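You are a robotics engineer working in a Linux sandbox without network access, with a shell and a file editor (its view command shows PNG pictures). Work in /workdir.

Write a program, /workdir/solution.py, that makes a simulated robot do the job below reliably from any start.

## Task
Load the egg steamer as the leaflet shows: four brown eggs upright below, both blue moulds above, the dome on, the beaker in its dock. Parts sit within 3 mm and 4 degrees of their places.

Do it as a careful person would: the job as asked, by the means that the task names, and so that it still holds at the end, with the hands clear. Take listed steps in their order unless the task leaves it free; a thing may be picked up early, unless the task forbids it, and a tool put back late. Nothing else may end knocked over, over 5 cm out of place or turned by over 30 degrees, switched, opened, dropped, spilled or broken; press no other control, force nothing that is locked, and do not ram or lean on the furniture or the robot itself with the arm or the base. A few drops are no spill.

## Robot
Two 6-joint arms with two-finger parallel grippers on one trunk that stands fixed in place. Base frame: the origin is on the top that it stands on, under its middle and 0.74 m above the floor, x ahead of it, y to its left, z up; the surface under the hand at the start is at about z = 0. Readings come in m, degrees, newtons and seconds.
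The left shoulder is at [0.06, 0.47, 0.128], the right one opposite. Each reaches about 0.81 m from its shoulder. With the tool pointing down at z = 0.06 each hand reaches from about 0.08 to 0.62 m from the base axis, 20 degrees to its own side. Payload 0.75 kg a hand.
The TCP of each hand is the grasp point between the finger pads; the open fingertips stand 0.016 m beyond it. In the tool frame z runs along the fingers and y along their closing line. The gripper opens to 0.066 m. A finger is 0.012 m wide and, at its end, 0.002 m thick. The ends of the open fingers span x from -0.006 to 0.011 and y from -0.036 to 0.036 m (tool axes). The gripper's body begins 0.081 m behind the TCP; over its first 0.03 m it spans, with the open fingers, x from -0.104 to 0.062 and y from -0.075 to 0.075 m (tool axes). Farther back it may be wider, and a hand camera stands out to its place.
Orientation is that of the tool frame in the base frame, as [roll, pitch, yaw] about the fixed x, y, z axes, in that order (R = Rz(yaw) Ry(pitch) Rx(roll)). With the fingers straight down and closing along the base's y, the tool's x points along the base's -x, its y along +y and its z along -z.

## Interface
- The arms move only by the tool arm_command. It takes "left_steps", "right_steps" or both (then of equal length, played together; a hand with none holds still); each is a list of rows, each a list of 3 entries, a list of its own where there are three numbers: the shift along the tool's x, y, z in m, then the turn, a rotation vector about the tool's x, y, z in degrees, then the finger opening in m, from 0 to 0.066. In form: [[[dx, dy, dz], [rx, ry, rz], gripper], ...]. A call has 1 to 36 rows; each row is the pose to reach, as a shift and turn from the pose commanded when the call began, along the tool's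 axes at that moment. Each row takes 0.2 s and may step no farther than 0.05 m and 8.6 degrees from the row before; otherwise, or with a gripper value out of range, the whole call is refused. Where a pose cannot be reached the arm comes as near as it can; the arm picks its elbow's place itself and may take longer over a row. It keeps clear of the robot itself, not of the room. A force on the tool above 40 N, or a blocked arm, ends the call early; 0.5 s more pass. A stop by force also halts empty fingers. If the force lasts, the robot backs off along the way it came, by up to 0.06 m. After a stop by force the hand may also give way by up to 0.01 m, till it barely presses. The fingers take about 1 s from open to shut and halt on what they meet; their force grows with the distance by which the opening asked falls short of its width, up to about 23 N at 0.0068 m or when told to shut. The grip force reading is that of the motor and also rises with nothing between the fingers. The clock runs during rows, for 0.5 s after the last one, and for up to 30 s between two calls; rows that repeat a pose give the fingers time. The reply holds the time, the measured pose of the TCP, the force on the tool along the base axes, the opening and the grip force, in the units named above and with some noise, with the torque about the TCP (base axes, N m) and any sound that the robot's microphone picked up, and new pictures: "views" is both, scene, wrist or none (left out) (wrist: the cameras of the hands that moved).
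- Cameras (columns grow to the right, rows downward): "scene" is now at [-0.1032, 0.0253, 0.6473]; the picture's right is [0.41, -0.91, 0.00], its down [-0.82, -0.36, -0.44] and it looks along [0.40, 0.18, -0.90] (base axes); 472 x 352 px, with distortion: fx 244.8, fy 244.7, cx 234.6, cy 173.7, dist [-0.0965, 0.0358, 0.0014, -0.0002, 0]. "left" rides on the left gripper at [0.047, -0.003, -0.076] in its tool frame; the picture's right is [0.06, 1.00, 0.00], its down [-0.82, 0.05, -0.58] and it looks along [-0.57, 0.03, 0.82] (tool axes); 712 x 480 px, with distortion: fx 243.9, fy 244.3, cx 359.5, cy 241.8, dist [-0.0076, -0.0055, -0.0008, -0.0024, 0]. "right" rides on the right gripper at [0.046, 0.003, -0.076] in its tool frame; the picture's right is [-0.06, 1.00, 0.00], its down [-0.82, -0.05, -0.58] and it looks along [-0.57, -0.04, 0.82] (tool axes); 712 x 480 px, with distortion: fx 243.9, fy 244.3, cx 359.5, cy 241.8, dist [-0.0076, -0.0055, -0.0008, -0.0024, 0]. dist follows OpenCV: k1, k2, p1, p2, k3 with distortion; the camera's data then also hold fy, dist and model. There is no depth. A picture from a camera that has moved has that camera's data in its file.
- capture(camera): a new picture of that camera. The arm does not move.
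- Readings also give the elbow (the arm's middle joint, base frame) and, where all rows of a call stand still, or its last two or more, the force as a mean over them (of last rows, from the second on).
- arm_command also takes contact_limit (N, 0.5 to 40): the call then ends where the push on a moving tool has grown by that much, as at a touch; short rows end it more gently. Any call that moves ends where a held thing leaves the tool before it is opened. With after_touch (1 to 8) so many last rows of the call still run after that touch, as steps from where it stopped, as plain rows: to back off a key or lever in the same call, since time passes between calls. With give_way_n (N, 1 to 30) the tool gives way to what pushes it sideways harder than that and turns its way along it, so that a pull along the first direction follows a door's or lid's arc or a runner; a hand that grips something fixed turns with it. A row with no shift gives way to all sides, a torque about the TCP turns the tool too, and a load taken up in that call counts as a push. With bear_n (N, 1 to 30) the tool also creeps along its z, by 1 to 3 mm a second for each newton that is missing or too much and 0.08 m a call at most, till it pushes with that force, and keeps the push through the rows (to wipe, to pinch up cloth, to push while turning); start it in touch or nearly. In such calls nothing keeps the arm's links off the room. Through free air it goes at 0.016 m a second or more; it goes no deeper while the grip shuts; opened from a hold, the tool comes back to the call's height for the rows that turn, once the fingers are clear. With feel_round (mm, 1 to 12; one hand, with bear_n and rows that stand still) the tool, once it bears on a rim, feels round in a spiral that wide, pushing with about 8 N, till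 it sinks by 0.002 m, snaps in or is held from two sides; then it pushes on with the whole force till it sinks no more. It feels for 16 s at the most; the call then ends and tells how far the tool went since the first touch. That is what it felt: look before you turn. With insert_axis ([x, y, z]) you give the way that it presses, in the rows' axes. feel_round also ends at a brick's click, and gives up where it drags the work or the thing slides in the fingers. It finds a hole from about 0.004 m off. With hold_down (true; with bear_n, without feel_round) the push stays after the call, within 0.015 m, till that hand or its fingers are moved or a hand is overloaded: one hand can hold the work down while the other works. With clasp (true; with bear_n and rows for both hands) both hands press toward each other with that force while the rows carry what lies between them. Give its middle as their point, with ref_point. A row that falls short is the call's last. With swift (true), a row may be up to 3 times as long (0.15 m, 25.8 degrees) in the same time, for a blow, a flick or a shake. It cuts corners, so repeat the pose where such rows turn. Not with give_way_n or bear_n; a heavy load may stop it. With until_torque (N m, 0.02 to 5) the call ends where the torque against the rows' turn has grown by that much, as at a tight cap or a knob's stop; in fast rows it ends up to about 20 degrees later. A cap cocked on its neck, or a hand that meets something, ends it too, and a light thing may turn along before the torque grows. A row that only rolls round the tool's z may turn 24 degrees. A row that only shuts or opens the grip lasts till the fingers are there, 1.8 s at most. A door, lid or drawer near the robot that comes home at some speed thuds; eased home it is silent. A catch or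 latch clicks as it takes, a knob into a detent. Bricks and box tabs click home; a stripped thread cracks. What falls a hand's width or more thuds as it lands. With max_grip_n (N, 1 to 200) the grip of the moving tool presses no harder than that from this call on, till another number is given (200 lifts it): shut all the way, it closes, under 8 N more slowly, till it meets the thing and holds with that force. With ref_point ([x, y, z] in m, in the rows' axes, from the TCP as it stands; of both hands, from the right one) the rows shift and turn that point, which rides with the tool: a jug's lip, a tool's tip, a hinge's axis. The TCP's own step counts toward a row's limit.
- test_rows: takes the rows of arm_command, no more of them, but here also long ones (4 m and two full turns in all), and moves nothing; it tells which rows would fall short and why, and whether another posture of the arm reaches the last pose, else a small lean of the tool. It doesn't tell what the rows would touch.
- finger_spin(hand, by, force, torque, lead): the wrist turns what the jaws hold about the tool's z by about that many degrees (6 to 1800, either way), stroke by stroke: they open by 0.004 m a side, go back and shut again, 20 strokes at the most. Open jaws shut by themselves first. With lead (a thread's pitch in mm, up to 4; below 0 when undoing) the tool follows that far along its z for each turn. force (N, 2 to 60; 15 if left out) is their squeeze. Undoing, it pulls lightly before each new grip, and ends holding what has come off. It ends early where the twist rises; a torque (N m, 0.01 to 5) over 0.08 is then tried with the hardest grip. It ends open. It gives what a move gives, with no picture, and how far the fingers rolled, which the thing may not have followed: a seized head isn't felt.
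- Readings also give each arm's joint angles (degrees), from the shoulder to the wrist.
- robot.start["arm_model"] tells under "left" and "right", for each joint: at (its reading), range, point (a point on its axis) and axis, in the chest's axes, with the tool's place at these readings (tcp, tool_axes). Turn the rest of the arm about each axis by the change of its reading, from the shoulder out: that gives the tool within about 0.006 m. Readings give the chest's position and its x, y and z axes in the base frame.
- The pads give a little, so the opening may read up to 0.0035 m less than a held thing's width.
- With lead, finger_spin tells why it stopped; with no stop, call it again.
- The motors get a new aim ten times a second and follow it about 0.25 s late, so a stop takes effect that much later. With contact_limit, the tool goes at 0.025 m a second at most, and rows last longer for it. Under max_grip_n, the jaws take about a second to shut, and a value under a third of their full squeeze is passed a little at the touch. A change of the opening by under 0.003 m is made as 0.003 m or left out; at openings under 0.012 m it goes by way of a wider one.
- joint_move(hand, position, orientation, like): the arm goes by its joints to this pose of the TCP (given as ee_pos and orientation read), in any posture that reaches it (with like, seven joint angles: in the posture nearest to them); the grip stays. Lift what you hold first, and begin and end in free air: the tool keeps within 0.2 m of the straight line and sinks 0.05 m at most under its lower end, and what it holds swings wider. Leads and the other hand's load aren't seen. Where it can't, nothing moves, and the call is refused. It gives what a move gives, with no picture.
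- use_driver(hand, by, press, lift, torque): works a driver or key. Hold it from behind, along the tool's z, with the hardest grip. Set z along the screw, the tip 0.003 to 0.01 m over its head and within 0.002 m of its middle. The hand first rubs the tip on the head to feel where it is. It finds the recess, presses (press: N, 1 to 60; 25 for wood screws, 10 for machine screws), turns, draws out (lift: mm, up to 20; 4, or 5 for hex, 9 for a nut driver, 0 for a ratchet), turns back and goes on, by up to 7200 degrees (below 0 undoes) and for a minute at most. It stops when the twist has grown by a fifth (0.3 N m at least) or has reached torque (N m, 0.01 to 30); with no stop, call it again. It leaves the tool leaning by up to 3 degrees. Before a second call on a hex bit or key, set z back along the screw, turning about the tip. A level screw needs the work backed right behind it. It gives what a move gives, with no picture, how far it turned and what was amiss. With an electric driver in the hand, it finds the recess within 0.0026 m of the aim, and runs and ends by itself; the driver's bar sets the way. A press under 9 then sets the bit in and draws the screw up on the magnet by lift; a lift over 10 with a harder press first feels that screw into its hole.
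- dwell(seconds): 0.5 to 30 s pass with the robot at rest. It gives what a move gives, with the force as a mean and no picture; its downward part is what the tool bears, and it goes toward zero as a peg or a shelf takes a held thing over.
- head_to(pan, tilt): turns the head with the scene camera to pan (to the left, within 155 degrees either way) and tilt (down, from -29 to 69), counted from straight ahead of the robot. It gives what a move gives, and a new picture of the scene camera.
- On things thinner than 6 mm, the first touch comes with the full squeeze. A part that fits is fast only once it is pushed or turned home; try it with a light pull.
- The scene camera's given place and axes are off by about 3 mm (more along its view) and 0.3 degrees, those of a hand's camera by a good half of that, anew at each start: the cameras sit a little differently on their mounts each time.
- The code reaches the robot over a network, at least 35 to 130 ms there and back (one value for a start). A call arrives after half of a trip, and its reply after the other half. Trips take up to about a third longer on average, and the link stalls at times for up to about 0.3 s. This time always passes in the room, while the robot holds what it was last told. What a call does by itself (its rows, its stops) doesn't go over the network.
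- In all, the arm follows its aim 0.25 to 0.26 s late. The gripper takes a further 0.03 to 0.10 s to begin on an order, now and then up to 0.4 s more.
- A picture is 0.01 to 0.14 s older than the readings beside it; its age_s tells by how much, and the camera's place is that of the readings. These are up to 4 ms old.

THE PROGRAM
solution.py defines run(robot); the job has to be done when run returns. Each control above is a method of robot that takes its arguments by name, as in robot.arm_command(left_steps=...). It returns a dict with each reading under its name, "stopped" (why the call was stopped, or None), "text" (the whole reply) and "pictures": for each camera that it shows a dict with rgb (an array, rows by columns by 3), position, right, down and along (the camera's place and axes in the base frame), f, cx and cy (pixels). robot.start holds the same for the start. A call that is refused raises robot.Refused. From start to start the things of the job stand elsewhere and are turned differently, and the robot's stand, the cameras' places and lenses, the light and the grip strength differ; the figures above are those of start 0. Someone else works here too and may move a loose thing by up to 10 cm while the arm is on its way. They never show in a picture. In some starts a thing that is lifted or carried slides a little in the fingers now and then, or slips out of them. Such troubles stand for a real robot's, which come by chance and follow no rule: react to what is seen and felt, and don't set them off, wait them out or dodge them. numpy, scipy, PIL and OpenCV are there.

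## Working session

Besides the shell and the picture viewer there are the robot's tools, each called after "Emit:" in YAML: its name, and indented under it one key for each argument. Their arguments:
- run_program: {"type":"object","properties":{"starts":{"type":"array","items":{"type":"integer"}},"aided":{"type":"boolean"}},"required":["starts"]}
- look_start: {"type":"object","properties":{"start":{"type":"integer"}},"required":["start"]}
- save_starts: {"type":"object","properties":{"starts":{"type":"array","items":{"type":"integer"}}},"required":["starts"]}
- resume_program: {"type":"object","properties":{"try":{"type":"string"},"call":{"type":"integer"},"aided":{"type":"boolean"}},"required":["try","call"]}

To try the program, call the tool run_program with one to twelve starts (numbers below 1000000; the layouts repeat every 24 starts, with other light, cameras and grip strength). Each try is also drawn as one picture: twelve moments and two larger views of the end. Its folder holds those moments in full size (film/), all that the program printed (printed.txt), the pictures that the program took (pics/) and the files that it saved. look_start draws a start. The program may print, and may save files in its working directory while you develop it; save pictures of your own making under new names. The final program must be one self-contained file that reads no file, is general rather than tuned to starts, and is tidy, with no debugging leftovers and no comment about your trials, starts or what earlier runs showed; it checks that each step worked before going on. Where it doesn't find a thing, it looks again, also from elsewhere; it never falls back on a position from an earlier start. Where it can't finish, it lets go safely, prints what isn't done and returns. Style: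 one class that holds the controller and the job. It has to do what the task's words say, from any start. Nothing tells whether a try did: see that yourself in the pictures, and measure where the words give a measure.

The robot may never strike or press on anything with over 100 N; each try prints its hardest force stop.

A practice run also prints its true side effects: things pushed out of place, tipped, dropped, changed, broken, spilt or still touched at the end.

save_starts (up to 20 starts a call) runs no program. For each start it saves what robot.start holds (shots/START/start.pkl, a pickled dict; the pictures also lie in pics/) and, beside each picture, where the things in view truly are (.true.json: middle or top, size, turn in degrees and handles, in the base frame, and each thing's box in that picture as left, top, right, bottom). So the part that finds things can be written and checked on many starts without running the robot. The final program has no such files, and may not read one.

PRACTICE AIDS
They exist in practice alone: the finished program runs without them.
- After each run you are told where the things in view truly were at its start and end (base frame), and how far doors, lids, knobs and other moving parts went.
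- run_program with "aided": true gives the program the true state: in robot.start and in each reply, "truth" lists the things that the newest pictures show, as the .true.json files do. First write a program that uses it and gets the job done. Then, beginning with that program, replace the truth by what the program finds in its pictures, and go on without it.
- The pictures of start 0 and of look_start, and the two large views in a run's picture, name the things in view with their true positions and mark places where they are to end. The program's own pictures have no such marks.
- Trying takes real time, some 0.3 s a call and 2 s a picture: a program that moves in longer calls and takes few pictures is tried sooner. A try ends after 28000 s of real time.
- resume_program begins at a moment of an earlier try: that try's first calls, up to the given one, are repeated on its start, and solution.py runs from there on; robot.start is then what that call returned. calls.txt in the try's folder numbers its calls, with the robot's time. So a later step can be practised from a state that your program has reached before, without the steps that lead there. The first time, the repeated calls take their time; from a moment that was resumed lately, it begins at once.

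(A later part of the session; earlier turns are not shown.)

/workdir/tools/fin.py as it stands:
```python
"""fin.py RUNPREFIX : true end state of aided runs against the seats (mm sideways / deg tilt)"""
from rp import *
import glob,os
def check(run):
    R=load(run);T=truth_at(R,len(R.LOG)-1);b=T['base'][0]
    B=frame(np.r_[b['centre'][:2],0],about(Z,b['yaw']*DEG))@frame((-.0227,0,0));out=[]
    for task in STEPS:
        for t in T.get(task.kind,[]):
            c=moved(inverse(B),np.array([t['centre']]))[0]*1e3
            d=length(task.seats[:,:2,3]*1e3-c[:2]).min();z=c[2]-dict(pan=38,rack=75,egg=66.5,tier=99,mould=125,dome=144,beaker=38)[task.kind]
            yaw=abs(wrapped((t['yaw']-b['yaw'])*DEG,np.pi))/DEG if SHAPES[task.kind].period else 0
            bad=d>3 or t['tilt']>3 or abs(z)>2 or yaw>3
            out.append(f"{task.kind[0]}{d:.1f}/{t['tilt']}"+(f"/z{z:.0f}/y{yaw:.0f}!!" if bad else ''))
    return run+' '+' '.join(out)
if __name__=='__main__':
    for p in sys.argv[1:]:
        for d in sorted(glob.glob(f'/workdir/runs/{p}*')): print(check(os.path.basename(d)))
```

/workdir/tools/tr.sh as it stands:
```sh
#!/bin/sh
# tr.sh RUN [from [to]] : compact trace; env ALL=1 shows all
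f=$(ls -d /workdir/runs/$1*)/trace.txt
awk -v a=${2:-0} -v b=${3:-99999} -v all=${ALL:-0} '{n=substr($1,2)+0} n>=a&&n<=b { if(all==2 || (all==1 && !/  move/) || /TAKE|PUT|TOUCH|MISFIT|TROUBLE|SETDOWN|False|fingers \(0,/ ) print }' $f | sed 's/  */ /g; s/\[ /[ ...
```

Emit:
run_program:
  starts: [82,102,111,112,113,114,115,116,117,118,119,120]
  aided: true

```text
start 82: the program ran to its end; ended at 531 s after 318 calls; force stops 0; side effects: none; picture: runs/048_start82/film.png
truly, at the start (base frame, m): egg steamer base middle [0.368, 0.238, 0.031], turned -96.0 degrees; water pan middle [0.265, 0.435, 0.01], turned -90.0 degrees; egg rack middle [0.42, 0.44, 0.025], turned -90.0 degrees; brown egg middle [0.221, 0.262, 0.028], turned -22.0 degrees; brown egg middle [0.115, 0.207, 0.028], turned 154.0 degrees; brown egg middle [0.231, 0.011, 0.031], turned -90.0 degrees; brown egg middle [0.299, 0.011, 0.031], turned -90.0 degrees; upper tier middle [0.415, 0.024, 0.045], turned -98.0 degrees; blue egg bite mould middle [0.135, 0.126, 0.015], turned 63.0 degrees; blue egg bite mould middle [0.112, -0.021, 0.015], turned -37.0 degrees; steamer dome middle [0.299, 0.615, 0.034], turned 43.0 degrees; water beaker middle [0.16, 0.382, 0.03], turned 92.0 degrees; waffle iron base middle [0.382, -0.49, 0.045], turned -90.0 degrees; leaflet middle [0.619, -0.46, 0.133], turned -90.0 degrees; upper waffle plate middle [0.44, -0.305, 0.023], turned -90.0 degrees; clamp knob middle [0.21, -0.4, 0.011], turned -90.0 degrees
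truly, at the end (base frame, m): egg steamer base middle [0.368, 0.237, 0.031], turned -96.0 degrees; water pan middle [0.371, 0.261, 0.038], turned -96.0 degrees; egg rack middle [0.371, 0.26, 0.075], turned -96.0 degrees; brown egg middle [0.397, 0.223, 0.066], turned -163.0 degrees; brown egg middle [0.337, 0.23, 0.067], turned -12.0 degrees; brown egg middle [0.344, 0.297, 0.067], turned -84.0 degrees; upper tier middle [0.371, 0.259, 0.099], turned -96.0 degrees; blue egg bite mould middle [0.375, 0.295, 0.125], turned 74.0 degrees; blue egg bite mould middle [0.367, 0.224, 0.125], turned -6.0 degrees; steamer dome middle [0.372, 0.259, 0.144], turned -96.0 degrees; water beaker middle [0.361, 0.158, 0.038], turned 65.0 degrees; clamp knob middle [0.21, -0.4, 0.011], turned -90.0 degrees; waffle iron base middle [0.382, -0.49, 0.045], turned -90.0 degrees; pin cap middle [0.205, -0.34, 0.009], turned -90.0 degrees; drip tray middle [0.267, -0.64, 0.01], turned -90.0 degrees; lower waffle plate middle [0.305, -0.305, 0.006], turned -90.0 degrees
Trouble: the egg doesn't sit well
The steamer is loaded.
cpu 89.66676315400001 calls 319 pictures 127

start 102: the program ran to its end; ended at 480 s after 312 calls; force stops 0; side effects: none; picture: runs/048_start102/film.png
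truly, at the start (base frame, m): egg steamer base middle [0.355, 0.152, 0.031], turned -90.0 degrees; water pan middle [0.192, 0.33, 0.01], turned -84.0 degrees; egg rack middle [0.404, 0.348, 0.025], turned -87.0 degrees; brown egg middle [0.046, -0.098, 0.028], turned 109.0 degrees; brown egg middle [0.286, -0.007, 0.031], turned -94.0 degrees; brown egg middle [0.118, -0.018, 0.028], turned 14.0 degrees; brown egg middle [0.281, -0.075, 0.031], turned -94.0 degrees; upper tier middle [0.433, -0.087, 0.045], turned -92.0 degrees; blue egg bite mould middle [0.138, 0.182, 0.015], turned 46.0 degrees; blue egg bite mould middle [0.221, 0.152, 0.015], turned -162.0 degrees; steamer dome middle [0.35, 0.506, 0.034], turned 89.0 degrees; water beaker middle [0.238, 0.073, 0.03], turned 81.0 degrees; wooden egg holder middle [0.25, -0.038, 0.01], turned -94.0 degrees; waffle iron top middle [0.344, -0.24, 0.012], turned -90.0 degrees; leaflet middle [0.616, 0.145, 0.133], turned -91.0 degrees; lower waffle plate middle [0.305, -0.405, 0.006], turned -90.0 degrees
truly, at the end (base frame, m): egg steamer base middle [0.355, 0.152, 0.031], turned -90.0 degrees; water pan middle [0.357, 0.175, 0.038], turned -91.0 degrees; egg rack middle [0.357, 0.174, 0.075], turned -90.0 degrees; brown egg middle [0.326, 0.14, 0.066], turned -155.0 degrees; brown egg middle [0.386, 0.14, 0.067], turned 58.0 degrees; brown egg middle [0.327, 0.208, 0.066], turned -65.0 degrees; upper tier middle [0.356, 0.174, 0.099], turned -91.0 degrees; blue egg bite mould middle [0.355, 0.138, 0.125], turned 60.0 degrees; blue egg bite mould middle [0.356, 0.21, 0.125], turned 175.0 degrees; steamer dome middle [0.356, 0.173, 0.144], turned 89.0 degrees; water beaker middle [0.355, 0.071, 0.038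], turned 59.0 degrees; clamp knob middle [0.21, -0.5, 0.011], turned -90.0 degrees; pin cap middle [0.205, -0.44, 0.009], turned -90.0 degrees; lower waffle plate middle [0.305, -0.405, 0.006], turned -90.0 degrees; lamp cap middle [0.205, -0.38, 0.008], turned -90.0 degrees; waffle iron base middle [0.382, -0.59, 0.045], turned -90.0 degrees
Trouble: the fingers shut to 0.0000 m on the pan
Trouble: the fingers shut to 0.0000 m on the pan
The steamer is loaded.
cpu 88.681139972 calls 313 pictures 119

start 111: the program ran to its end; ended at 518 s after 316 calls; force stops 0; side effects: none; picture: runs/048_start111/film.png
truly, at the start (base frame, m): egg steamer base middle [0.349, 0.137, 0.031], turned -85.0 degrees; water pan middle [0.262, 0.363, 0.01], turned -101.0 degrees; egg rack middle [0.42, 0.34, 0.025], turned -90.0 degrees; brown egg middle [0.152, 0.147, 0.028], turned 16.0 degrees; brown egg middle [0.132, -0.147, 0.028], turned -75.0 degrees; brown egg middle [0.105, -0.042, 0.028], turned 17.0 degrees; brown egg middle [0.211, -0.197, 0.028], turned 116.0 degrees; upper tier middle [0.427, -0.094, 0.045], turned -91.0 degrees; blue egg bite mould middle [0.217, 0.231, 0.015], turned 21.0 degrees; blue egg bite mould middle [0.096, 0.274, 0.015], turned -102.0 degrees; steamer dome middle [0.35, 0.519, 0.034], turned -7.0 degrees; water beaker middle [0.224, 0.124, 0.03], turned -20.0 degrees; wooden egg holder middle [0.265, -0.055, 0.01], turned -90.0 degrees; waffle iron top middle [0.344, -0.24, 0.012], turned -90.0 degrees; leaflet middle [0.612, 0.195, 0.133], turned -92.0 degrees; lamp cap middle [0.205, -0.38, 0.008], turned -90.0 degrees
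truly, at the end (base frame, m): egg steamer base middle [0.349, 0.137, 0.031], turned -85.0 degrees; egg rack middle [0.348, 0.159, 0.075], turned -85.0 degrees; brown egg middle [0.315, 0.191, 0.067], turned -46.0 degrees; brown egg middle [0.321, 0.123, 0.067], turned -93.0 degrees; upper tier middle [0.348, 0.16, 0.099], turned -85.0 degrees; blue egg bite mould middle [0.351, 0.124, 0.125], turned 25.0 degrees; blue egg bite mould middle [0.346, 0.195, 0.125], turned -73.0 degrees; steamer dome middle [0.348, 0.159, 0.144], turned -86.0 degrees; water beaker middle [0.356, 0.057, 0.038], turned 6.0 degrees; clamp knob middle [0.21, -0.5, 0.011], turned -90.0 degrees; pin cap middle [0.205, -0.44, 0.009], turned -90.0 degrees; lower waffle plate middle [0.305, -0.405, 0.006], turned -90.0 degrees; lamp cap middle [0.205, -0.38, 0.008], turned -90.0 degrees; waffle iron base middle [0.382, -0.59, 0.045], turned -90.0 degrees; upper waffle plate middle [0.44, -0.405, 0.023], turned -90.0 degrees; waffle iron top middle [0.344, -0.24, 0.012], turned -90.0 degrees
The steamer is loaded.
cpu 86.475847351 calls 317 pictures 128

start 112: the program ran to its end; ended at 554 s after 349 calls; force stops 0; side effects: none; picture: runs/048_start112/film.png
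truly, at the start (base frame, m): egg steamer base middle [0.37, 0.137, 0.031], turned -92.0 degrees; water pan middle [0.243, 0.401, 0.01], turned 119.0 degrees; egg rack middle [0.418, 0.333, 0.025], turned -91.0 degrees; brown egg middle [0.066, -0.096, 0.028], turned -96.0 degrees; brown egg middle [0.224, 0.072, 0.028], turned -14.0 degrees; brown egg middle [0.165, -0.087, 0.028], turned 115.0 degrees; brown egg middle [0.312, -0.088, 0.031], turned -87.0 degrees; upper tier middle [0.424, -0.076, 0.045], turned -89.0 degrees; blue egg bite mould middle [0.143, 0.189, 0.015], turned 2.0 degrees; blue egg bite mould middle [0.244, 0.174, 0.015], turned -78.0 degrees; steamer dome middle [0.452, 0.51, 0.034], turned -77.0 degrees; water beaker middle [0.126, 0.028, 0.03], turned -175.0 degrees; wooden egg holder middle [0.277, -0.056, 0.01], turned -87.0 degrees; waffle iron top middle [0.344, -0.24, 0.012], turned -90.0 degrees; leaflet middle [0.612, 0.157, 0.133], turned -89.0 degrees; lamp cap middle [0.205, -0.38, 0.008], turned -90.0 degrees
truly, at the end (base frame, m): egg steamer base middle [0.37, 0.137, 0.031], turned -92.0 degrees; egg rack middle [0.371, 0.16, 0.075], turned -93.0 degrees; brown egg middle [0.339, 0.128, 0.067], turned 30.0 degrees; brown egg middle [0.343, 0.196, 0.067], turned 143.0 degrees; upper tier middle [0.37, 0.161, 0.099], turned -92.0 degrees; blue egg bite mould middle [0.371, 0.197, 0.125], turned 20.0 degrees; blue egg bite mould middle [0.368, 0.125, 0.125], turned -108.0 degrees; steamer dome middle [0.37, 0.16, 0.144], turned -92.0 degrees; water beaker middle [0.367, 0.057, 0.038], turned -179.0 degrees; clamp knob middle [0.21, -0.5, 0.011], turned -90.0 degrees; pin cap middle [0.205, -0.44, 0.009], turned -90.0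 degrees; lower waffle plate middle [0.305, -0.405, 0.006], turned -90.0 degrees; lamp cap middle [0.205, -0.38, 0.008], turned -90.0 degrees; waffle iron base middle [0.382, -0.59, 0.045], turned -90.0 degrees; upper waffle plate middle [0.44, -0.405, 0.023], turned -90.0 degrees; waffle iron top middle [0.344, -0.24, 0.012], turned -90.0 degrees
Trouble: the left arm was stopped: stopped in row 5 (left hand): the held thing left the tool; the commanded pose is now the measured one
Trouble: the left arm was stopped: stopped in row 3 (left hand): the held thing left the tool; the commanded pose is now the measured one
The steamer is loaded.
cpu 92.569895541 calls 350 pictures 135

start 113: the program ran to its end; ended at 490 s after 305 calls; force stops 0; side effects: none; picture: runs/048_start113/film.png
truly, at the start (base frame, m): egg steamer base middle [0.375, 0.237, 0.031], turned -94.0 degrees; water pan middle [0.239, 0.434, 0.01], turned -80.0 degrees; egg rack middle [0.424, 0.441, 0.025], turned -87.0 degrees; brown egg middle [0.111, 0.151, 0.028], turned -105.0 degrees; brown egg middle [0.312, 0.067, 0.031], turned -95.0 degrees; brown egg middle [0.072, 0.073, 0.028], turned 42.0 degrees; brown egg middle [0.038, 0.15, 0.028], turned -116.0 degrees; upper tier middle [0.467, 0.016, 0.045], turned -103.0 degrees; blue egg bite mould middle [0.115, 0.325, 0.015], turned 110.0 degrees; blue egg bite mould middle [0.096, 0.246, 0.015], turned 16.0 degrees; steamer dome middle [0.266, 0.601, 0.034], turned -7.0 degrees; water beaker middle [0.249, 0.194, 0.03], turned 80.0 degrees; waffle iron base middle [0.382, -0.49, 0.045], turned -90.0 degrees; leaflet middle [0.619, -0.46, 0.133], turned -90.0 degrees; upper waffle plate middle [0.44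, -0.305, 0.023], turned -90.0 degrees; lower waffle plate middle [0.305, -0.305, 0.006], turned -90.0 degrees
truly, at the end (base frame, m): egg steamer base middle [0.375, 0.237, 0.031], turned -94.0 degrees; egg rack middle [0.377, 0.258, 0.075], turned -93.0 degrees; brown egg middle [0.405, 0.223, 0.066], turned -92.0 degrees; brown egg middle [0.345, 0.226, 0.067], turned 128.0 degrees; brown egg middle [0.349, 0.294, 0.066], turned -48.0 degrees; upper tier middle [0.377, 0.259, 0.099], turned -94.0 degrees; blue egg bite mould middle [0.374, 0.222, 0.125], turned 133.0 degrees; blue egg bite mould middle [0.38, 0.294, 0.125], turned 28.0 degrees; steamer dome middle [0.377, 0.258, 0.144], turned -94.0 degrees; water beaker middle [0.369, 0.157, 0.038], turned 89.0 degrees; clamp knob middle [0.21, -0.4, 0.011], turned -90.0 degrees; waffle iron base middle [0.382, -0.49, 0.045], turned -90.0 degrees; pin cap middle [0.205, -0.34, 0.009], turned -90.0 degrees; drip tray middle [0.267, -0.64, 0.01], turned -90.0 degrees; lower waffle plate middle [0.305, -0.305, 0.006], turned -90.0 degrees; lamp cap middle [0.205, -0.28, 0.008], turned -90.0 degrees
Trouble: the left arm was stopped: stopped in row 4 (left hand): the held thing left the tool; the commanded pose is now the measured one
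The steamer is loaded.
cpu 87.136650141 calls 306 pictures 118

start 114: the program ran to its end; ended at 467 s after 285 calls; force stops 0; side effects: none; picture: runs/048_start114/film.png
truly, at the start (base frame, m): egg steamer base middle [0.402, 0.297, 0.031], turned -85.0 degrees; water pan middle [0.272, 0.495, 0.01], turned 10.0 degrees; egg rack middle [0.451, 0.659, 0.025], turned -78.0 degrees; brown egg middle [0.226, 0.116, 0.031], turned -73.0 degrees; brown egg middle [0.116, 0.117, 0.028], turned -15.0 degrees; brown egg middle [0.151, 0.289, 0.028], turned 69.0 degrees; brown egg middle [0.311, 0.07, 0.031], turned -73.0 degrees; upper tier middle [0.43, 0.08, 0.045], turned -90.0 degrees; blue egg bite mould middle [0.252, 0.373, 0.015], turned -91.0 degrees; blue egg bite mould middle [0.243, 0.286, 0.015], turned 148.0 degrees; steamer dome middle [0.235, 0.674, 0.034], turned -20.0 degrees; water beaker middle [0.276, 0.209, 0.03], turned -98.0 degrees; waffle iron base middle [0.382, -0.44, 0.045], turned -90.0 degrees; overflow ring middle [0.42, -0.615, 0.005], turned -90.0 degrees; leaflet middle [0.619, -0.41, 0.133], turned -90.0 degrees; drip tray middle [0.267, -0.59, 0.01], turned -90.0 degrees
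truly, at the end (base frame, m): egg steamer base middle [0.402, 0.297, 0.031], turned -85.0 degrees; egg rack middle [0.399, 0.32, 0.075], turned -85.0 degrees; brown egg middle [0.366, 0.351, 0.067], turned -33.0 degrees; brown egg middle [0.372, 0.284, 0.066], turned 72.0 degrees; brown egg middle [0.431, 0.288, 0.067], turned 106.0 degrees; upper tier middle [0.399, 0.32, 0.099], turned -85.0 degrees; blue egg bite mould middle [0.401, 0.285, 0.125], turned -116.0 degrees; blue egg bite mould middle [0.395, 0.356, 0.125], turned 146.0 degrees; steamer dome middle [0.399, 0.32, 0.144], turned -86.0 degrees; water beaker middle [0.409, 0.217, 0.038], turned -115.0 degrees; waffle iron base middle [0.382, -0.44, 0.045], turned -90.0 degrees; clamp knob middle [0.21, -0.35, 0.011], turned -90.0 degrees; drip tray middle [0.267, -0.59, 0.01], turned -90.0 degrees; pin cap middle [0.205, -0.29, 0.009], turned -90.0 degrees; hinge pin middle [0.257, -0.685, 0.008], turned -90.0 degrees; lower waffle plate middle [0.305, -0.255, 0.006], turned -90.0 degrees
The steamer is loaded.
cpu 83.760967612 calls 286 pictures 113

start 115: the program ran to its end; ended at 497 s after 309 calls; force stops 0; side effects: none; picture: runs/048_start115/film.png
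truly, at the start (base frame, m): egg steamer base middle [0.366, 0.128, 0.031], turned -94.0 degrees; water pan middle [0.245, 0.359, 0.01], turned -31.0 degrees; egg rack middle [0.413, 0.324, 0.025], turned -91.0 degrees; brown egg middle [0.117, 0.001, 0.028], turned -172.0 degrees; brown egg middle [0.114, 0.242, 0.028], turned -171.0 degrees; brown egg middle [0.148, -0.139, 0.028], turned -117.0 degrees; brown egg middle [0.299, -0.089, 0.031], turned -90.0 degrees; upper tier middle [0.413, -0.088, 0.045], turned -91.0 degrees; blue egg bite mould middle [0.227, 0.217, 0.015], turned -166.0 degrees; blue egg bite mould middle [0.213, 0.072, 0.015], turned 101.0 degrees; steamer dome middle [0.426, 0.503, 0.034], turned 16.0 degrees; water beaker middle [0.22, -0.198, 0.03], turned 10.0 degrees; wooden egg holder middle [0.265, -0.055, 0.01], turned -90.0 degrees; waffle iron top middle [0.344, -0.24, 0.012], turned -90.0 degrees; leaflet middle [0.605, 0.168, 0.133], turned -90.0 degrees; lamp cap middle [0.205, -0.38, 0.008], turned -90.0 degrees
truly, at the end (base frame, m): egg steamer base middle [0.366, 0.128, 0.031], turned -94.0 degrees; egg rack middle [0.368, 0.151, 0.075], turned -94.0 degrees; brown egg middle [0.396, 0.115, 0.066], turned -142.0 degrees; brown egg middle [0.336, 0.119, 0.067], turned -53.0 degrees; brown egg middle [0.341, 0.187, 0.067], turned -78.0 degrees; upper tier middle [0.367, 0.151, 0.099], turned -94.0 degrees; blue egg bite mould middle [0.365, 0.116, 0.125], turned -168.0 degrees; blue egg bite mould middle [0.37, 0.188, 0.125], turned 112.0 degrees; steamer dome middle [0.367, 0.15, 0.144], turned -94.0 degrees; water beaker middle [0.361, 0.048, 0.038], turned 23.0 degrees; clamp knob middle [0.21, -0.5, 0.011],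 turned -90.0 degrees; pin cap middle [0.205, -0.44, 0.009], turned -90.0 degrees; lamp cap middle [0.205, -0.38, 0.008], turned -90.0 degrees; lower waffle plate middle [0.305, -0.405, 0.006], turned -90.0 degrees; waffle iron base middle [0.382, -0.59, 0.045], turned -90.0 degrees; upper waffle plate middle [0.44, -0.405, 0.023], turned -90.0 degrees
The steamer is loaded.
cpu 77.915502755 calls 310 pictures 120

start 116: the program ran to its end; ended at 460 s after 294 calls; force stops 0; side effects: none; picture: runs/048_start116/film.png
truly, at the start (base frame, m): egg steamer base middle [0.349, 0.243, 0.031], turned -83.0 degrees; water pan middle [0.24, 0.452, 0.01], turned -82.0 degrees; egg rack middle [0.424, 0.459, 0.025], turned -87.0 degrees; brown egg middle [0.232, 0.058, 0.031], turned -79.0 degrees; brown egg middle [0.051, 0.188, 0.028], turned -51.0 degrees; brown egg middle [0.092, 0.053, 0.028], turned 73.0 degrees; brown egg middle [0.312, 0.004, 0.031], turned -79.0 degrees; upper tier middle [0.438, 0.014, 0.045], turned -87.0 degrees; blue egg bite mould middle [0.15, 0.223, 0.015], turned -82.0 degrees; blue egg bite mould middle [0.118, 0.324, 0.015], turned -50.0 degrees; steamer dome middle [0.268, 0.619, 0.034], turned 8.0 degrees; water beaker middle [0.169, 0.155, 0.03], turned 16.0 degrees; waffle iron base middle [0.382, -0.49, 0.045], turned -90.0 degrees; leaflet middle [0.619, -0.46, 0.133], turned -90.0 degrees; upper waffle plate middle [0.44, -0.305, 0.023], turned -90.0 degrees; lower waffle plate middle [0.305, -0.305, 0.006], turned -90.0 degrees
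truly, at the end (base frame, m): egg steamer base middle [0.349, 0.243, 0.031], turned -83.0 degrees; water pan middle [0.348, 0.265, 0.038], turned -82.0 degrees; egg rack middle [0.347, 0.267, 0.075], turned -83.0 degrees; brown egg middle [0.381, 0.237, 0.066], turned 7.0 degrees; brown egg middle [0.322, 0.229, 0.067], turned 90.0 degrees; brown egg middle [0.313, 0.297, 0.066], turned -58.0 degrees; upper tier middle [0.347, 0.266, 0.099], turned -83.0 degrees; blue egg bite mould middle [0.341, 0.302, 0.125], turned -53.0 degrees; blue egg bite mould middle [0.35, 0.231, 0.125], turned -27.0 degrees; steamer dome middle [0.347, 0.266, 0.144], turned -83.0 degrees; water beaker middle [0.36, 0.164, 0.038], turned 18.0 degrees; clamp knob middle [0.21, -0.4, 0.011], turned -90.0 degrees; waffle iron base middle [0.382, -0.49, 0.045], turned -90.0 degrees; pin cap middle [0.205, -0.34, 0.009], turned -90.0 degrees; drip tray middle [0.267, -0.64, 0.01], turned -90.0 degrees; lower waffle plate middle [0.305, -0.305, 0.006], turned -90.0 degrees
Trouble: the left arm was stopped: stopped in row 3 (left hand): the held thing left the tool; the commanded pose is now the measured one
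The steamer is loaded.
cpu 80.091088879 calls 295 pictures 115

start 117: the program ran to its end; ended at 457 s after 292 calls; force stops 0; side effects: none; picture: runs/048_start117/film.png
truly, at the start (base frame, m): egg steamer base middle [0.36, 0.134, 0.031], turned -100.0 degrees; water pan middle [0.255, 0.328, 0.01], turned -91.0 degrees; egg rack middle [0.42, 0.34, 0.025], turned -90.0 degrees; brown egg middle [0.07, 0.095, 0.028], turned 120.0 degrees; brown egg middle [0.131, 0.283, 0.028], turned -104.0 degrees; brown egg middle [0.154, -0.045, 0.028], turned -6.0 degrees; brown egg middle [0.318, -0.102, 0.031], turned -84.0 degrees; upper tier middle [0.43, -0.07, 0.045], turned -90.0 degrees; blue egg bite mould middle [0.225, 0.212, 0.015], turned -94.0 degrees; blue egg bite mould middle [0.23, 0.135, 0.015], turned -90.0 degrees; steamer dome middle [0.344, 0.533, 0.034], turned -8.0 degrees; water beaker middle [0.149, 0.189, 0.03], turned -140.0 degrees; wooden egg holder middle [0.281, -0.072, 0.01], turned -84.0 degrees; waffle iron top middle [0.344, -0.24, 0.012], turned -90.0 degrees; leaflet middle [0.604, 0.16, 0.133], turned -90.0 degrees; lamp cap middle [0.205, -0.38, 0.008], turned -90.0 degrees
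truly, at the end (base frame, m): egg steamer base middle [0.36, 0.134, 0.031], turned -100.0 degrees; water pan middle [0.362, 0.157, 0.038], turned -100.0 degrees; egg rack middle [0.363, 0.157, 0.075], turned -100.0 degrees; brown egg middle [0.339, 0.196, 0.066], turned 147.0 degrees; brown egg middle [0.387, 0.118, 0.066], turned -78.0 degrees; brown egg middle [0.328, 0.129, 0.067], turned -44.0 degrees; upper tier middle [0.363, 0.156, 0.099], turned -100.0 degrees; blue egg bite mould middle [0.357, 0.121, 0.125], turned -146.0 degrees; blue egg bite mould middle [0.369, 0.191, 0.125], turned -121.0 degrees; steamer dome middle [0.363, 0.155, 0.144], turned -100.0 degrees; water beaker middle [0.346, 0.055, 0.038], turned 167.0 degrees; clamp knob middle [0.21, -0.5, 0.011], turned -90.0 degrees; pin cap middle [0.205, -0.44, 0.009], turned -90.0 degrees; lamp cap middle [0.205, -0.38, 0.008], turned -90.0 degrees; lower waffle plate middle [0.305, -0.405, 0.006], turned -90.0 degrees; waffle iron base middle [0.382, -0.59, 0.045], turned -90.0 degrees
Trouble: the tier isn't where it was
The steamer is loaded.
cpu 81.563547539 calls 293 pictures 115

start 118: the program ran to its end; ended at 509 s after 312 calls; force stops 0; side effects: none; picture: runs/048_start118/film.png
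truly, at the start (base frame, m): egg steamer base middle [0.379, 0.193, 0.031], turned -7.0 degrees; water pan middle [0.235, 0.373, 0.01], turned -96.0 degrees; egg rack middle [0.409, 0.383, 0.025], turned -94.0 degrees; brown egg middle [0.172, -0.138, 0.028], turned -91.0 degrees; brown egg middle [0.291, 0.005, 0.031], turned -87.0 degrees; brown egg middle [0.227, -0.066, 0.031], turned -87.0 degrees; brown egg middle [0.295, -0.063, 0.031], turned -87.0 degrees; upper tier middle [0.411, -0.041, 0.045], turned -93.0 degrees; blue egg bite mould middle [0.123, 0.002, 0.015], turned -8.0 degrees; blue egg bite mould middle [0.147, 0.089, 0.015], turned -125.0 degrees; steamer dome middle [0.279, 0.555, 0.034], turned -81.0 degrees; water beaker middle [0.16, 0.214, 0.03], turned -87.0 degrees; wooden egg holder middle [0.259, -0.03, 0.01], turned -87.0 degrees; waffle iron top middle [0.344, -0.19, 0.012], turned -90.0 degrees; leaflet middle [0.604, 0.21, 0.133], turned -90.0 degrees; lower waffle plate middle [0.305, -0.355, 0.006], turned -90.0 degrees
truly, at the end (base frame, m): egg steamer base middle [0.379, 0.193, 0.031], turned -7.0 degrees; egg rack middle [0.355, 0.196, 0.075], turned 173.0 degrees; brown egg middle [0.317, 0.17, 0.067], turned -106.0 degrees; brown egg middle [0.392, 0.222, 0.067], turned -42.0 degrees; brown egg middle [0.324, 0.23, 0.067], turned -64.0 degrees; brown egg middle [0.385, 0.163, 0.066], turned -100.0 degrees; upper tier middle [0.356, 0.195, 0.099], turned -6.0 degrees; blue egg bite mould middle [0.321, 0.199, 0.125], turned 29.0 degrees; blue egg bite mould middle [0.392, 0.191, 0.125], turned -85.0 degrees; steamer dome middle [0.357, 0.194, 0.144], turned 173.0 degrees; water beaker middle [0.459, 0.184, 0.038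], turned 177.0 degrees; clamp knob middle [0.21, -0.45, 0.011], turned -90.0 degrees; pin cap middle [0.205, -0.39, 0.009], turned -90.0 degrees; waffle iron base middle [0.382, -0.54, 0.045], turned -90.0 degrees; lower waffle plate middle [0.305, -0.355, 0.006], turned -90.0 degrees; lamp cap middle [0.205, -0.33, 0.008], turned -90.0 degrees
The steamer is loaded.
cpu 88.644388689 calls 313 pictures 120

start 119: the program ran to its end; ended at 585 s after 354 calls; force stops 0; side effects: none; picture: runs/048_start119/film.png
truly, at the start (base frame, m): egg steamer base middle [0.334, 0.134, 0.031], turned -163.0 degrees; water pan middle [0.219, 0.329, 0.01], turned -159.0 degrees; egg rack middle [0.389, 0.333, 0.025], turned -95.0 degrees; brown egg middle [0.225, -0.032, 0.031], turned -89.0 degrees; brown egg middle [0.153, 0.014, 0.028], turned -10.0 degrees; brown egg middle [0.117, -0.116, 0.028], turned 165.0 degrees; brown egg middle [0.294, -0.099, 0.031], turned -89.0 degrees; upper tier middle [0.433, -0.072, 0.045], turned -88.0 degrees; blue egg bite mould middle [0.142, 0.109, 0.015], turned -43.0 degrees; blue egg bite mould middle [0.144, 0.2, 0.015], turned 95.0 degrees; steamer dome middle [0.382, 0.515, 0.034], turned -133.0 degrees; water beaker middle [0.199, -0.199, 0.03], turned -164.0 degrees; wooden egg holder middle [0.26, -0.065, 0.01], turned -89.0 degrees; waffle iron top middle [0.344, -0.24, 0.012], turned -90.0 degrees; leaflet middle [0.614, 0.144, 0.133], turned -89.0 degrees; lower waffle plate middle [0.305, -0.405, 0.006], turned -90.0 degrees
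truly, at the end (base frame, m): egg steamer base middle [0.334, 0.134, 0.031], turned -163.0 degrees; egg rack middle [0.356, 0.142, 0.075], turned -163.0 degrees; brown egg middle [0.397, 0.123, 0.067], turned -62.0 degrees; brown egg middle [0.379, 0.18, 0.067], turned -17.0 degrees; brown egg middle [0.332, 0.103, 0.066], turned 154.0 degrees; brown egg middle [0.314, 0.16, 0.066], turned -73.0 degrees; upper tier middle [0.356, 0.141, 0.099], turned -163.0 degrees; blue egg bite mould middle [0.39, 0.152, 0.125], turned 18.0 degrees; blue egg bite mould middle [0.321, 0.131, 0.125], turned 156.0 degrees; steamer dome middle [0.356, 0.141, 0.144], turned -162.0 degrees; water beaker middle [0.258, 0.11, 0.038], turned 170.0 degrees; clamp knob middle [0.21, -0.5, 0.011], turned -90.0 degrees; pin cap middle [0.205, -0.44, 0.009], turned -90.0 degrees; lower waffle plate middle [0.305, -0.405, 0.006], turned -90.0 degrees; lamp cap middle [0.205, -0.38, 0.008], turned -90.0 degrees; waffle iron base middle [0.382, -0.59, 0.045], turned -90.0 degrees
Trouble: the rack isn't where it was
Trouble: the egg isn't in the fingers as it was
The steamer is loaded.
cpu 106.944401283 calls 355 pictures 141

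start 120: the program ran to its end; ended at 680 s after 363 calls; force stops 0; side effects: none; picture: runs/048_start120/film.png
truly, at the start (base frame, m): egg steamer base middle [0.367, 0.244, 0.031], turned -92.0 degrees; water pan middle [0.265, 0.435, 0.01], turned -90.0 degrees; egg rack middle [0.506, 0.58, 0.025], turned -165.0 degrees; brown egg middle [0.096, 0.021, 0.028], turned 125.0 degrees; brown egg middle [0.107, 0.098, 0.028], turned -41.0 degrees; brown egg middle [0.153, -0.089, 0.028], turned 26.0 degrees; brown egg middle [0.299, 0.011, 0.031], turned -90.0 degrees; upper tier middle [0.419, 0.047, 0.045], turned -86.0 degrees; blue egg bite mould middle [0.24, 0.165, 0.015], turned 22.0 degrees; blue egg bite mould middle [0.167, 0.287, 0.015], turned -49.0 degrees; steamer dome middle [0.266, 0.608, 0.034], turned 87.0 degrees; water beaker middle [0.128, 0.204, 0.03], turned 128.0 degrees; waffle iron base middle [0.382, -0.49, 0.045], turned -90.0 degrees; leaflet middle [0.619, -0.46, 0.133], turned -90.0 degrees; upper waffle plate middle [0.44, -0.305, 0.023], turned -90.0 degrees; lower waffle plate middle [0.305, -0.305, 0.006], turned -90.0 degrees
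truly, at the end (base frame, m): egg steamer base middle [0.367, 0.244, 0.031], turned -92.0 degrees; egg rack middle [0.366, 0.266, 0.075], turned 88.0 degrees; brown egg middle [0.338, 0.301, 0.067], turned 24.0 degrees; brown egg middle [0.395, 0.231, 0.066], turned 19.0 degrees; brown egg middle [0.335, 0.233, 0.066], turned 88.0 degrees; upper tier middle [0.368, 0.266, 0.099], turned -92.0 degrees; blue egg bite mould middle [0.37, 0.303, 0.125], turned 67.0 degrees; blue egg bite mould middle [0.366, 0.23, 0.125], turned -41.0 degrees; steamer dome middle [0.369, 0.266, 0.144], turned 88.0 degrees; water beaker middle [0.364, 0.164, 0.038], turned 120.0 degrees; clamp knob middle [0.21, -0.4, 0.011], turned -90.0 degrees; waffle iron base middle [0.382, -0.49, 0.045], turned -90.0 degrees; pin cap middle [0.205, -0.34, 0.009], turned -90.0 degrees; drip tray middle [0.267, -0.64, 0.01], turned -90.0 degrees; lower waffle plate middle [0.305, -0.305, 0.006], turned -90.0 degrees; lamp cap middle [0.205, -0.28, 0.008], turned -90.0 degrees
Trouble: the egg isn't where it was
Trouble: the egg can't be taken as planned
The steamer is loaded.
cpu 120.73871414199999 calls 364 pictures 145
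```

```bash
cd /workdir; python tools/fin.py 048; cp -r dev/src dev/src_048; ALL=1 tools/tr.sh 048_start102 10 48 | cut -c1-160
```

```text
048_start102 p2.0/0 r2.1/0 e2.1/1 e2.1/0 e1.2/4/z0/y0!! e1.2/1 t1.2/0 m1.2/0 m0.7/0 d2.0/0 b0.1/0
048_start111 p1.2/0 r1.2/0 e1.2/0 e0.8/2 e1.1/2 e0.9/0 t1.1/0 m0.9/0 m2.2/0 d1.2/0 b0.6/0
048_start112 p1.5/0 r0.4/0 e0.7/0 e0.4/0 e1.4/3 e1.6/0 t1.5/0 m1.7/0 m2.0/0 d0.9/0 b0.9/0
048_start113 p1.7/0 r1.7/0 e0.5/1 e1.1/1 e1.7/3 e2.0/2 t0.8/0 m1.7/0 m1.8/0 d1.7/0 b0.8/0
048_start114 p0.4/0 r1.1/0 e1.2/1 e0.9/0 e1.4/0 e1.9/1 t1.1/0 m2.0/0 m2.5/0 d1.1/0 b0.6/0
048_start115 p1.5/0 r0.5/0 e0.7/1 e0.9/1 e1.0/1 e1.2/0 t0.7/0 m1.3/0 m1.4/0 d0.9/0 b1.0/0
048_start116 p1.8/0 r1.7/0 e1.1/0 e1.6/1 e1.5/1 e1.8/0 t0.9/0 m1.1/0 m1.4/0 d0.9/0 b1.7/0
048_start117 p2.0/0 r1.1/0 e1.0/0 e1.6/2 e0.5/2 e0.7/0 t1.0/0 m1.4/0 m0.7/0 d1.7/0 b0.7/0
048_start118 p0.5/0 r1.5/0 e2.4/1 e2.0/0 e2.1/1 e1.9/3 t0.9/0 m0.4/0 m1.2/0 d1.8/0 b0.9/0
048_start119 p0.7/0 r1.4/0 e0.9/1 e1.1/1 e0.7/0 e1.0/1 t0.5/0 m0.9/0 m0.8/0 d0.5/0 b1.4/0
048_start120 p0.9/0 r1.9/0 e1.1/0 e1.7/1 e1.8/0 e1.2/1 t0.7/0 m1.0/0 m0.9/0 d1.4/0 b0.9/0
048_start82 p1.6/0 r0.8/0 e0.8/2 e1.1/1 e0.5/1 e0.5/0 t0.9/0 m0.9/0 m0.5/0 d1.7/0 b2.1/0
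[10 t36] see S base True n195 m0.79 s1 [-0.7 2.4 -3.1 0.9 0.2 0.1] 
[11 t36] VOTE base -90 -> -90 [315. -93. 291. -78.] True
[11 t36] see l base True n426 m0.81 s1 [-0.1 -1.1 -0.5 0.2 0. -0.1] 
[13 t44] see S base True n228 m0.78 s1 [-0.7 2.3 -2.9 0.5 0.3 0.] 
[14 t44] VOTE base -90 -> -90 [470. -104. 433. -91.] True
[14 t44] see l base True n425 m0.76 s2 [1.1 -0.6 0.6 -0.1 -0.2 0.] 
[16 t49] VOTE pan 97 -> 97 [47. 31.] False
[16 t49] see l pan True n119 m0.80 s0 [0.9 1.7 0.1 0. -0.1 -0.1] | true [192. 330. 10.] tilt 0 est-true [-3. 0.2 -0.5]
[18 t52] see l pan True n143 m0.79 s1 [-0.8 0.3 -0.1 -0. 0. 0.2] | true [192. 330. 10.] tilt 0 est-true [-2.5 -1. -0.5]
[18 t52] TAKE left pan [189.5 329. 0.] joints [-33.3 -26.3 157.4 0. 48.9 -40.] lean 0
[22 t55] see l pan True n140 m0.81 s2 [0. -0.5 -0.2 0. 0.2 0.1] | true [192. 330. 10.] tilt 0 est-true [-2.3 -0.8 -0.5]
[26 t58] see l pan True n140 m0.83 s1 [0. -0.1 -0.2 0. 0.2 0.] | true [192. 330. 10.] tilt 0 est-true [-2.2 -0.8 -0.5]
[30 t60] see l pan True n141 m0.80 s0 [0. -0.1 -0.1 0. 0.1 0.] | true [192. 330. 10.] tilt 0 est-true [-2.2 -0.7 -0.5]
[31 t61] fingers (0, 200) gap 0.0 25.8
[31 t61] TROUBLE the fingers shut to 0.0000 m on the pan
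[32 t62] fingers (0.014,) gap 0.014 0.0
[34 t64] see S base True n267 m0.81 s1 [-0.5 2.3 -2.7 0.7 0.1 -0.] 
[34 t64] see S holder True n100 m0.94 s1 [-2.6 0.2 -2.8 0.6 0.3 -0.2] 
[34 t64] see S dome None n15 m0.99 s0 [1.3 0.2 -1.6 -0.1 -0. -0.2] | true [350. 506. 34.] tilt 0 est-true [-2. 0.2 -0.5]
[34 t64] CHOOSE pan left 1.95 cpu 0.0
[36 t68] see l pan True n118 m0.83 s1 [0.2 -0.3 0.1 -0. -0.3 -0.1] | true [192. 330. 10.] tilt 0 est-true [-1.7 -0.6 -0.5]
[38 t71] see l pan True n143 m0.68 s2 [-0.4 -0.1 0.1 0.3 -0.1 -0.2] | true [192. 330. 10.] tilt 0 est-true [-1.5 -0.6 -0.5]
[38 t71] TAKE left pan [190.5 329.4 0.] joints [-33. -26.2 157.3 -0. 48.9 -39.7] lean 0
[42 t74] see l pan True n141 m0.64 s2 [0.2 0. -0.3 0.2 0. -0.2] | true [192. 330. 10.] tilt 0 est-true [-1.5 -0.6 -0.5]
[43 t75] fingers (0, 200) gap 0.0 25.5
[43 t75] TROUBLE the fingers shut to 0.0000 m on the pan
[44 t77] fingers (0.014,) gap 0.014 0.0
[46 t78] see S base True n267 m0.83 s1 [-0.6 1.9 -2. 0.6 0.2 -0.1] 
[46 t78] see S holder True n81 m0.95 s0 [-0.6 -2.3 -4.4 0.3 0.4 -0.2] 
[46 t78] see S dome None n15 m0.99 s0 [1.8 -0.6 -1.8 -0.2 0.1 0.3] | true [350. 506. 34.] tilt 0 est-true [-2. 0.2 -0.5]
[46 t78] CHOOSE pan left 2.24 cpu 0.0
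[48 t82] see l pan True n118 m0.79 s1 [0. 0.2 -0.3 -0. -0.2 0.1] | true [192. 330. 10.] tilt 0 est-true [-1.6 -0.5 -0.5]
```

```bash
cd /workdir; cat /tmp/s48.py; python /tmp/s48.py 048_start102 'brown egg' 0 400 0.05 | cut -c1-150 | head -40; tools/tr.sh 048_start102 95 215 | grep -E "egg|TOUCH"
```

```text
import sys; sys.path.insert(0,'/workdir/tools')
from rp import *
np.set_printoptions(precision=1,suppress=True,linewidth=200)
R=load(sys.argv[1]);word=sys.argv[2];a,b=int(sys.argv[3]),int(sys.argv[4]);last=None
for i,(n,kw,r) in list(enumerate(R.LOG))[a:b]:
    ts=[t for t in r.get('truth') or [] if word in t['name'] and t['centre'][2]>float(sys.argv[5])]
    s=' | '.join(f"{np.round(np.array(t['centre'])*1e3).astype(int)} tilt {t['tilt']}" for t in sorted(ts,key=lambda t:t['centre'][1]))
    if s and s!=last: print(i,n,s);last=s
101 arm_command [286  -6  61] tilt 0
103 arm_command [388 208 100] tilt 0
105 arm_command [388 207  88] tilt 1
106 capture [388 207  87] tilt 1
107 arm_command [387 208  76] tilt 1
108 arm_command [387 208  76] tilt 0
109 arm_command [386 208  71] tilt 0
110 arm_command [386 208  67] tilt 0
126 arm_command [118 -18  58] tilt 1 | [386 208  67] tilt 0
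128 arm_command [388 140 102] tilt 4 | [386 208  67] tilt 0
130 arm_command [388 139  88] tilt 4 | [386 208  67] tilt 0
131 capture [387 139  88] tilt 4 | [386 208  67] tilt 0
132 arm_command [388 139  75] tilt 4 | [386 208  67] tilt 0
133 arm_command [388 139  70] tilt 4 | [386 208  67] tilt 0
134 arm_command [386 139  67] tilt 4 | [387 208  67] tilt 0
151 arm_command [281 -73  60] tilt 0 | [386 139  67] tilt 4 | [387 208  67] tilt 0
153 arm_command [327 110 105] tilt 1 | [386 139  67] tilt 4 | [387 208  67] tilt 0
155 arm_command [386 139  67] tilt 4 | [387 208  67] tilt 0 | [326 208  90] tilt 1
157 arm_command [386 139  67] tilt 4 | [387 208  67] tilt 0 | [326 209  78] tilt 1
158 arm_command [386 139  67] tilt 4 | [387 208  67] tilt 0 | [326 209  72] tilt 1
159 arm_command [386 140  67] tilt 4 | [386 208  67] tilt 0 | [326 209  66] tilt 1
175 arm_command [ 46 -98  58] tilt 0 | [386 140  67] tilt 4 | [386 208  67] tilt 0 | [326 209  66] tilt 1
177 arm_command [386 140  67] tilt 4 | [326 141 103] tilt 1 | [386 208  67] tilt 0 | [326 209  66] tilt 1
178 arm_command [386 140  67] tilt 4 | [326 142 103] tilt 1 | [386 208  67] tilt 0 | [326 209  66] tilt 1
180 arm_command [386 140  67] tilt 4 | [327 142  89] tilt 1 | [386 208  67] tilt 0 | [326 209  66] tilt 1
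182 arm_command [386 140  67] tilt 4 | [326 141  76] tilt 1 | [386 208  67] tilt 0 | [326 209  66] tilt 1
183 arm_command [386 140  67] tilt 4 | [326 141  71] tilt 1 | [386 208  67] tilt 0 | [326 209  66] tilt 1
184 arm_command [326 140  66] tilt 1 | [386 140  67] tilt 4 | [387 208  67] tilt 0 | [327 208  66] tilt 1
219 capture [326 140  66] tilt 1 | [387 208  67] tilt 0 | [327 208  66] tilt 1
221 capture [326 140  66] tilt 1 | [386 140  67] tilt 4 | [387 208  67] tilt 0 | [327 208  66] tilt 1
232 capture [326 140  66] tilt 1 | [387 208  67] tilt 0 | [327 208  66] tilt 1
240 capture [326 140  66] tilt 1 | [386 140  67] tilt 4 | [387 208  67] tilt 0 | [327 208  66] tilt 1
243 capture [326 140  66] tilt 1 | [387 208  67] tilt 0 | [327 208  66] tilt 1
252 capture [326 140  66] tilt 1 | [386 140  67] tilt 4 | [387 208  67] tilt 0 | [327 208  66] tilt 1
259 capture [326 140  66] tilt 1 | [387 208  67] tilt 0 | [327 208  66] tilt 1
263 capture [326 140  66] tilt 1 | [386 140  67] tilt 4 | [387 208  67] tilt 0 | [327 208  66] tilt 1
266 capture [326 140  66] tilt 1 | [387 208  67] tilt 0 | [327 208  66] tilt 1
275 capture [326 140  66] tilt 1 | [386 140  67] tilt 4 | [387 208  67] tilt 0 | [327 208  66] tilt 1
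277 capture [326 140  66] tilt 1 | [387 208  67] tilt 0 | [327 208  66] tilt 1
295 capture [326 140  66] tilt 1 | [386 140  67] tilt 4 | [387 208  67] tilt 0 | [327 208  66] tilt 1
[97 t152] TAKE left egg [284.1 -7.5 3.] joints [-64.9 39.9 65.2 0. 74.9 -4.5] lean 0
[102 t158] PUT left egg 1 0.0 0 effort 0.45 joints [-38.8 16.7 97.3 -0.3 65.6 -39.6]
[110 t174] TOUCH 2.7
[111 t174] MISFIT egg* [0.6 1. 0.2 0.] [-0.2 0.5 1. -0.2 0.1] | true [386. 208. 67.] tilt 0 est-true [-1.3 -0.5 0.4]
[117 t184] MISFIT egg [0.2 0.2 0.9 0.] [0.3 0.3 -0.6 0.8 -0.4] | true [386. 208. 67.] tilt 0 est-true [-0.8 -0.8 -1.2]
[122 t194] TAKE left egg [117.2 -19. -0.] joints [-83.3 32.9 78.4 0. 68.7 7.9] lean 0
[127 t199] PUT left egg 3 0.0 0 effort 0.42 joints [-45.5 24.6 84.6 -0.1 70.8 -1.1]
[135 t216] TOUCH 3.3
[136 t216] MISFIT egg* [1. 2.3 0.1 0.] [-0.4 0.9 2.3 0. 0.1] | true [386. 139. 67.] tilt 4 est-true [-1.9 0.7 1.7]
[142 t226] MISFIT egg [0.6 0.1 2.3 0.] [-0.5 0.2 -0.2 0.2 2.3] | true [386. 139. 67.] tilt 4 est-true [-0.7 -0.2 -1.]
[147 t233] TAKE left egg [281. -75.9 3.] joints [-67.3 44.5 57.5 -1.9 66. 9.2] lean 12
[152 t238] PUT left egg 0 0.0 0 effort 0.93 joints [-44.4 2.4 118.7 -0.8 46.9 3.5]
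[159 t252] TOUCH 0.6
[160 t252] MISFIT egg* [0.5 0.2 0.3 0.] [0.4 -0.2 -0.5 -0.3 0.] | true [326. 209. 66.] tilt 1 est-true [-0.2 -1.2 -0.5]
[166 t262] MISFIT egg [0.5 0.4 0.6 0.] [-0.3 0.7 -1. 0.5 0.3] | true [326. 209. 66.] tilt 1 est-true [-0.2 -1.2 -0.9]
[171 t275] TAKE left egg [44.6 -99.9 -0.] joints [-91.5 51.5 44.2 -0. 84.4 -2.6] lean 0
[176 t280] PUT left egg 2 0.0 0 effort 0.8 joints [-51.4 17.6 96.2 -0.1 65.9 -59.4]
[184 t298] TOUCH 1.7
[185 t298] MISFIT egg* [0.6 0.5 0.4 0.] [0.1 -0.6 0.5 0. -0.4] | true [326. 140. 66.] tilt 1 est-true [-0.3 -0.5 0.4]
[191 t308] MISFIT egg [0.4 0.1 1.6 0.] [-0.2 1.1 -0.1 1.4 0.7] | true [326. 140. 66.] tilt 1 est-true [-0.4 -0.6 -0.2]
[213 t338] TOUCH 1.8
```

```bash
cd /workdir/tools; python ev.py 048_start102 30:pan 42:pan; ALL=2 ./tr.sh 048_start102 48 58 | cut -c1-160
```

```text
[48 t82] see l pan True n118 m0.79 s1 [0. 0.2 -0.3 -0. -0.2 0.1] | true [192. 330. 10.] tilt 0 est-true [-1.6 -0.5 -0.5]
[49 t87] move l [245.2 335.9 66.5] miss [-0.8 0.5 -1.3] [-0.4 0.2 0.2] F [0.0, 0.0, 2.8]
[50 t87] see l pan True n148 m0.64 s1 [0. -0.3 -0.5 -0.2 -0.1 -0.1] | true [192. 330. 10.] tilt 0 est-true [-1.5 -0.5 -0.5]
[50 t87] TAKE left pan [190.5 329.5 -0.] joints [-35.9 -9. 142.7 0. 46.3 47.4] lean 0
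[51 t89] move l [245.3 335.9 26.5] miss [-0.9 0.8 -0.5] [0.2 0.1 -0.1] F [1.5, -1.1, 1.6]
[52 t89] see l pan True n103 m0.67 s2 [0. -0.4 0.1 -0.4 -0. 0.3] | true [192. 330. 10.] tilt 0 est-true [-1.5 -0.3 -0.5]
[53 t90] fingers (0, 200) gap 0.0021 33.1
[54 t92] move l [243.8 336.8 55.1] miss [-0.4 -0.5 -1.2] [0. -0. -0.] F [0.7, -0.4, -4.7]
[55 t92] see l pan* True n76 m0.79 s6 [-0. 0. -1.5 1.4 0.1 0.3] | true [191. 330. 38.] tilt 0 est-true [-2.4 0.1 -0.8]
[55 t92] PUT left pan 0 0.015 0 effort 2.1 joints [-40.5 23.9 87.4 1.1 68.2 49.5]
[56 t95] move l [250.1 175.9 106.4] miss [0.1 0.4 0.3] [-0.1 -0.1 0.1] F [-2.8, 4.0, -1.6]
[57 t95] VOTE base -90 -> -90 [547. -89. 512. -80.] True
[57 t95] see l base True n270 m0.69 s3 [-0.1 0.6 -0.8 0.4 0.3 0.] 
[58 t100] move l [410. 175.8 91.5] miss [-1.6 -0.2 0.1] [-0.3 -0. 0.2] F [0.9, -1.8, 1.6]
```

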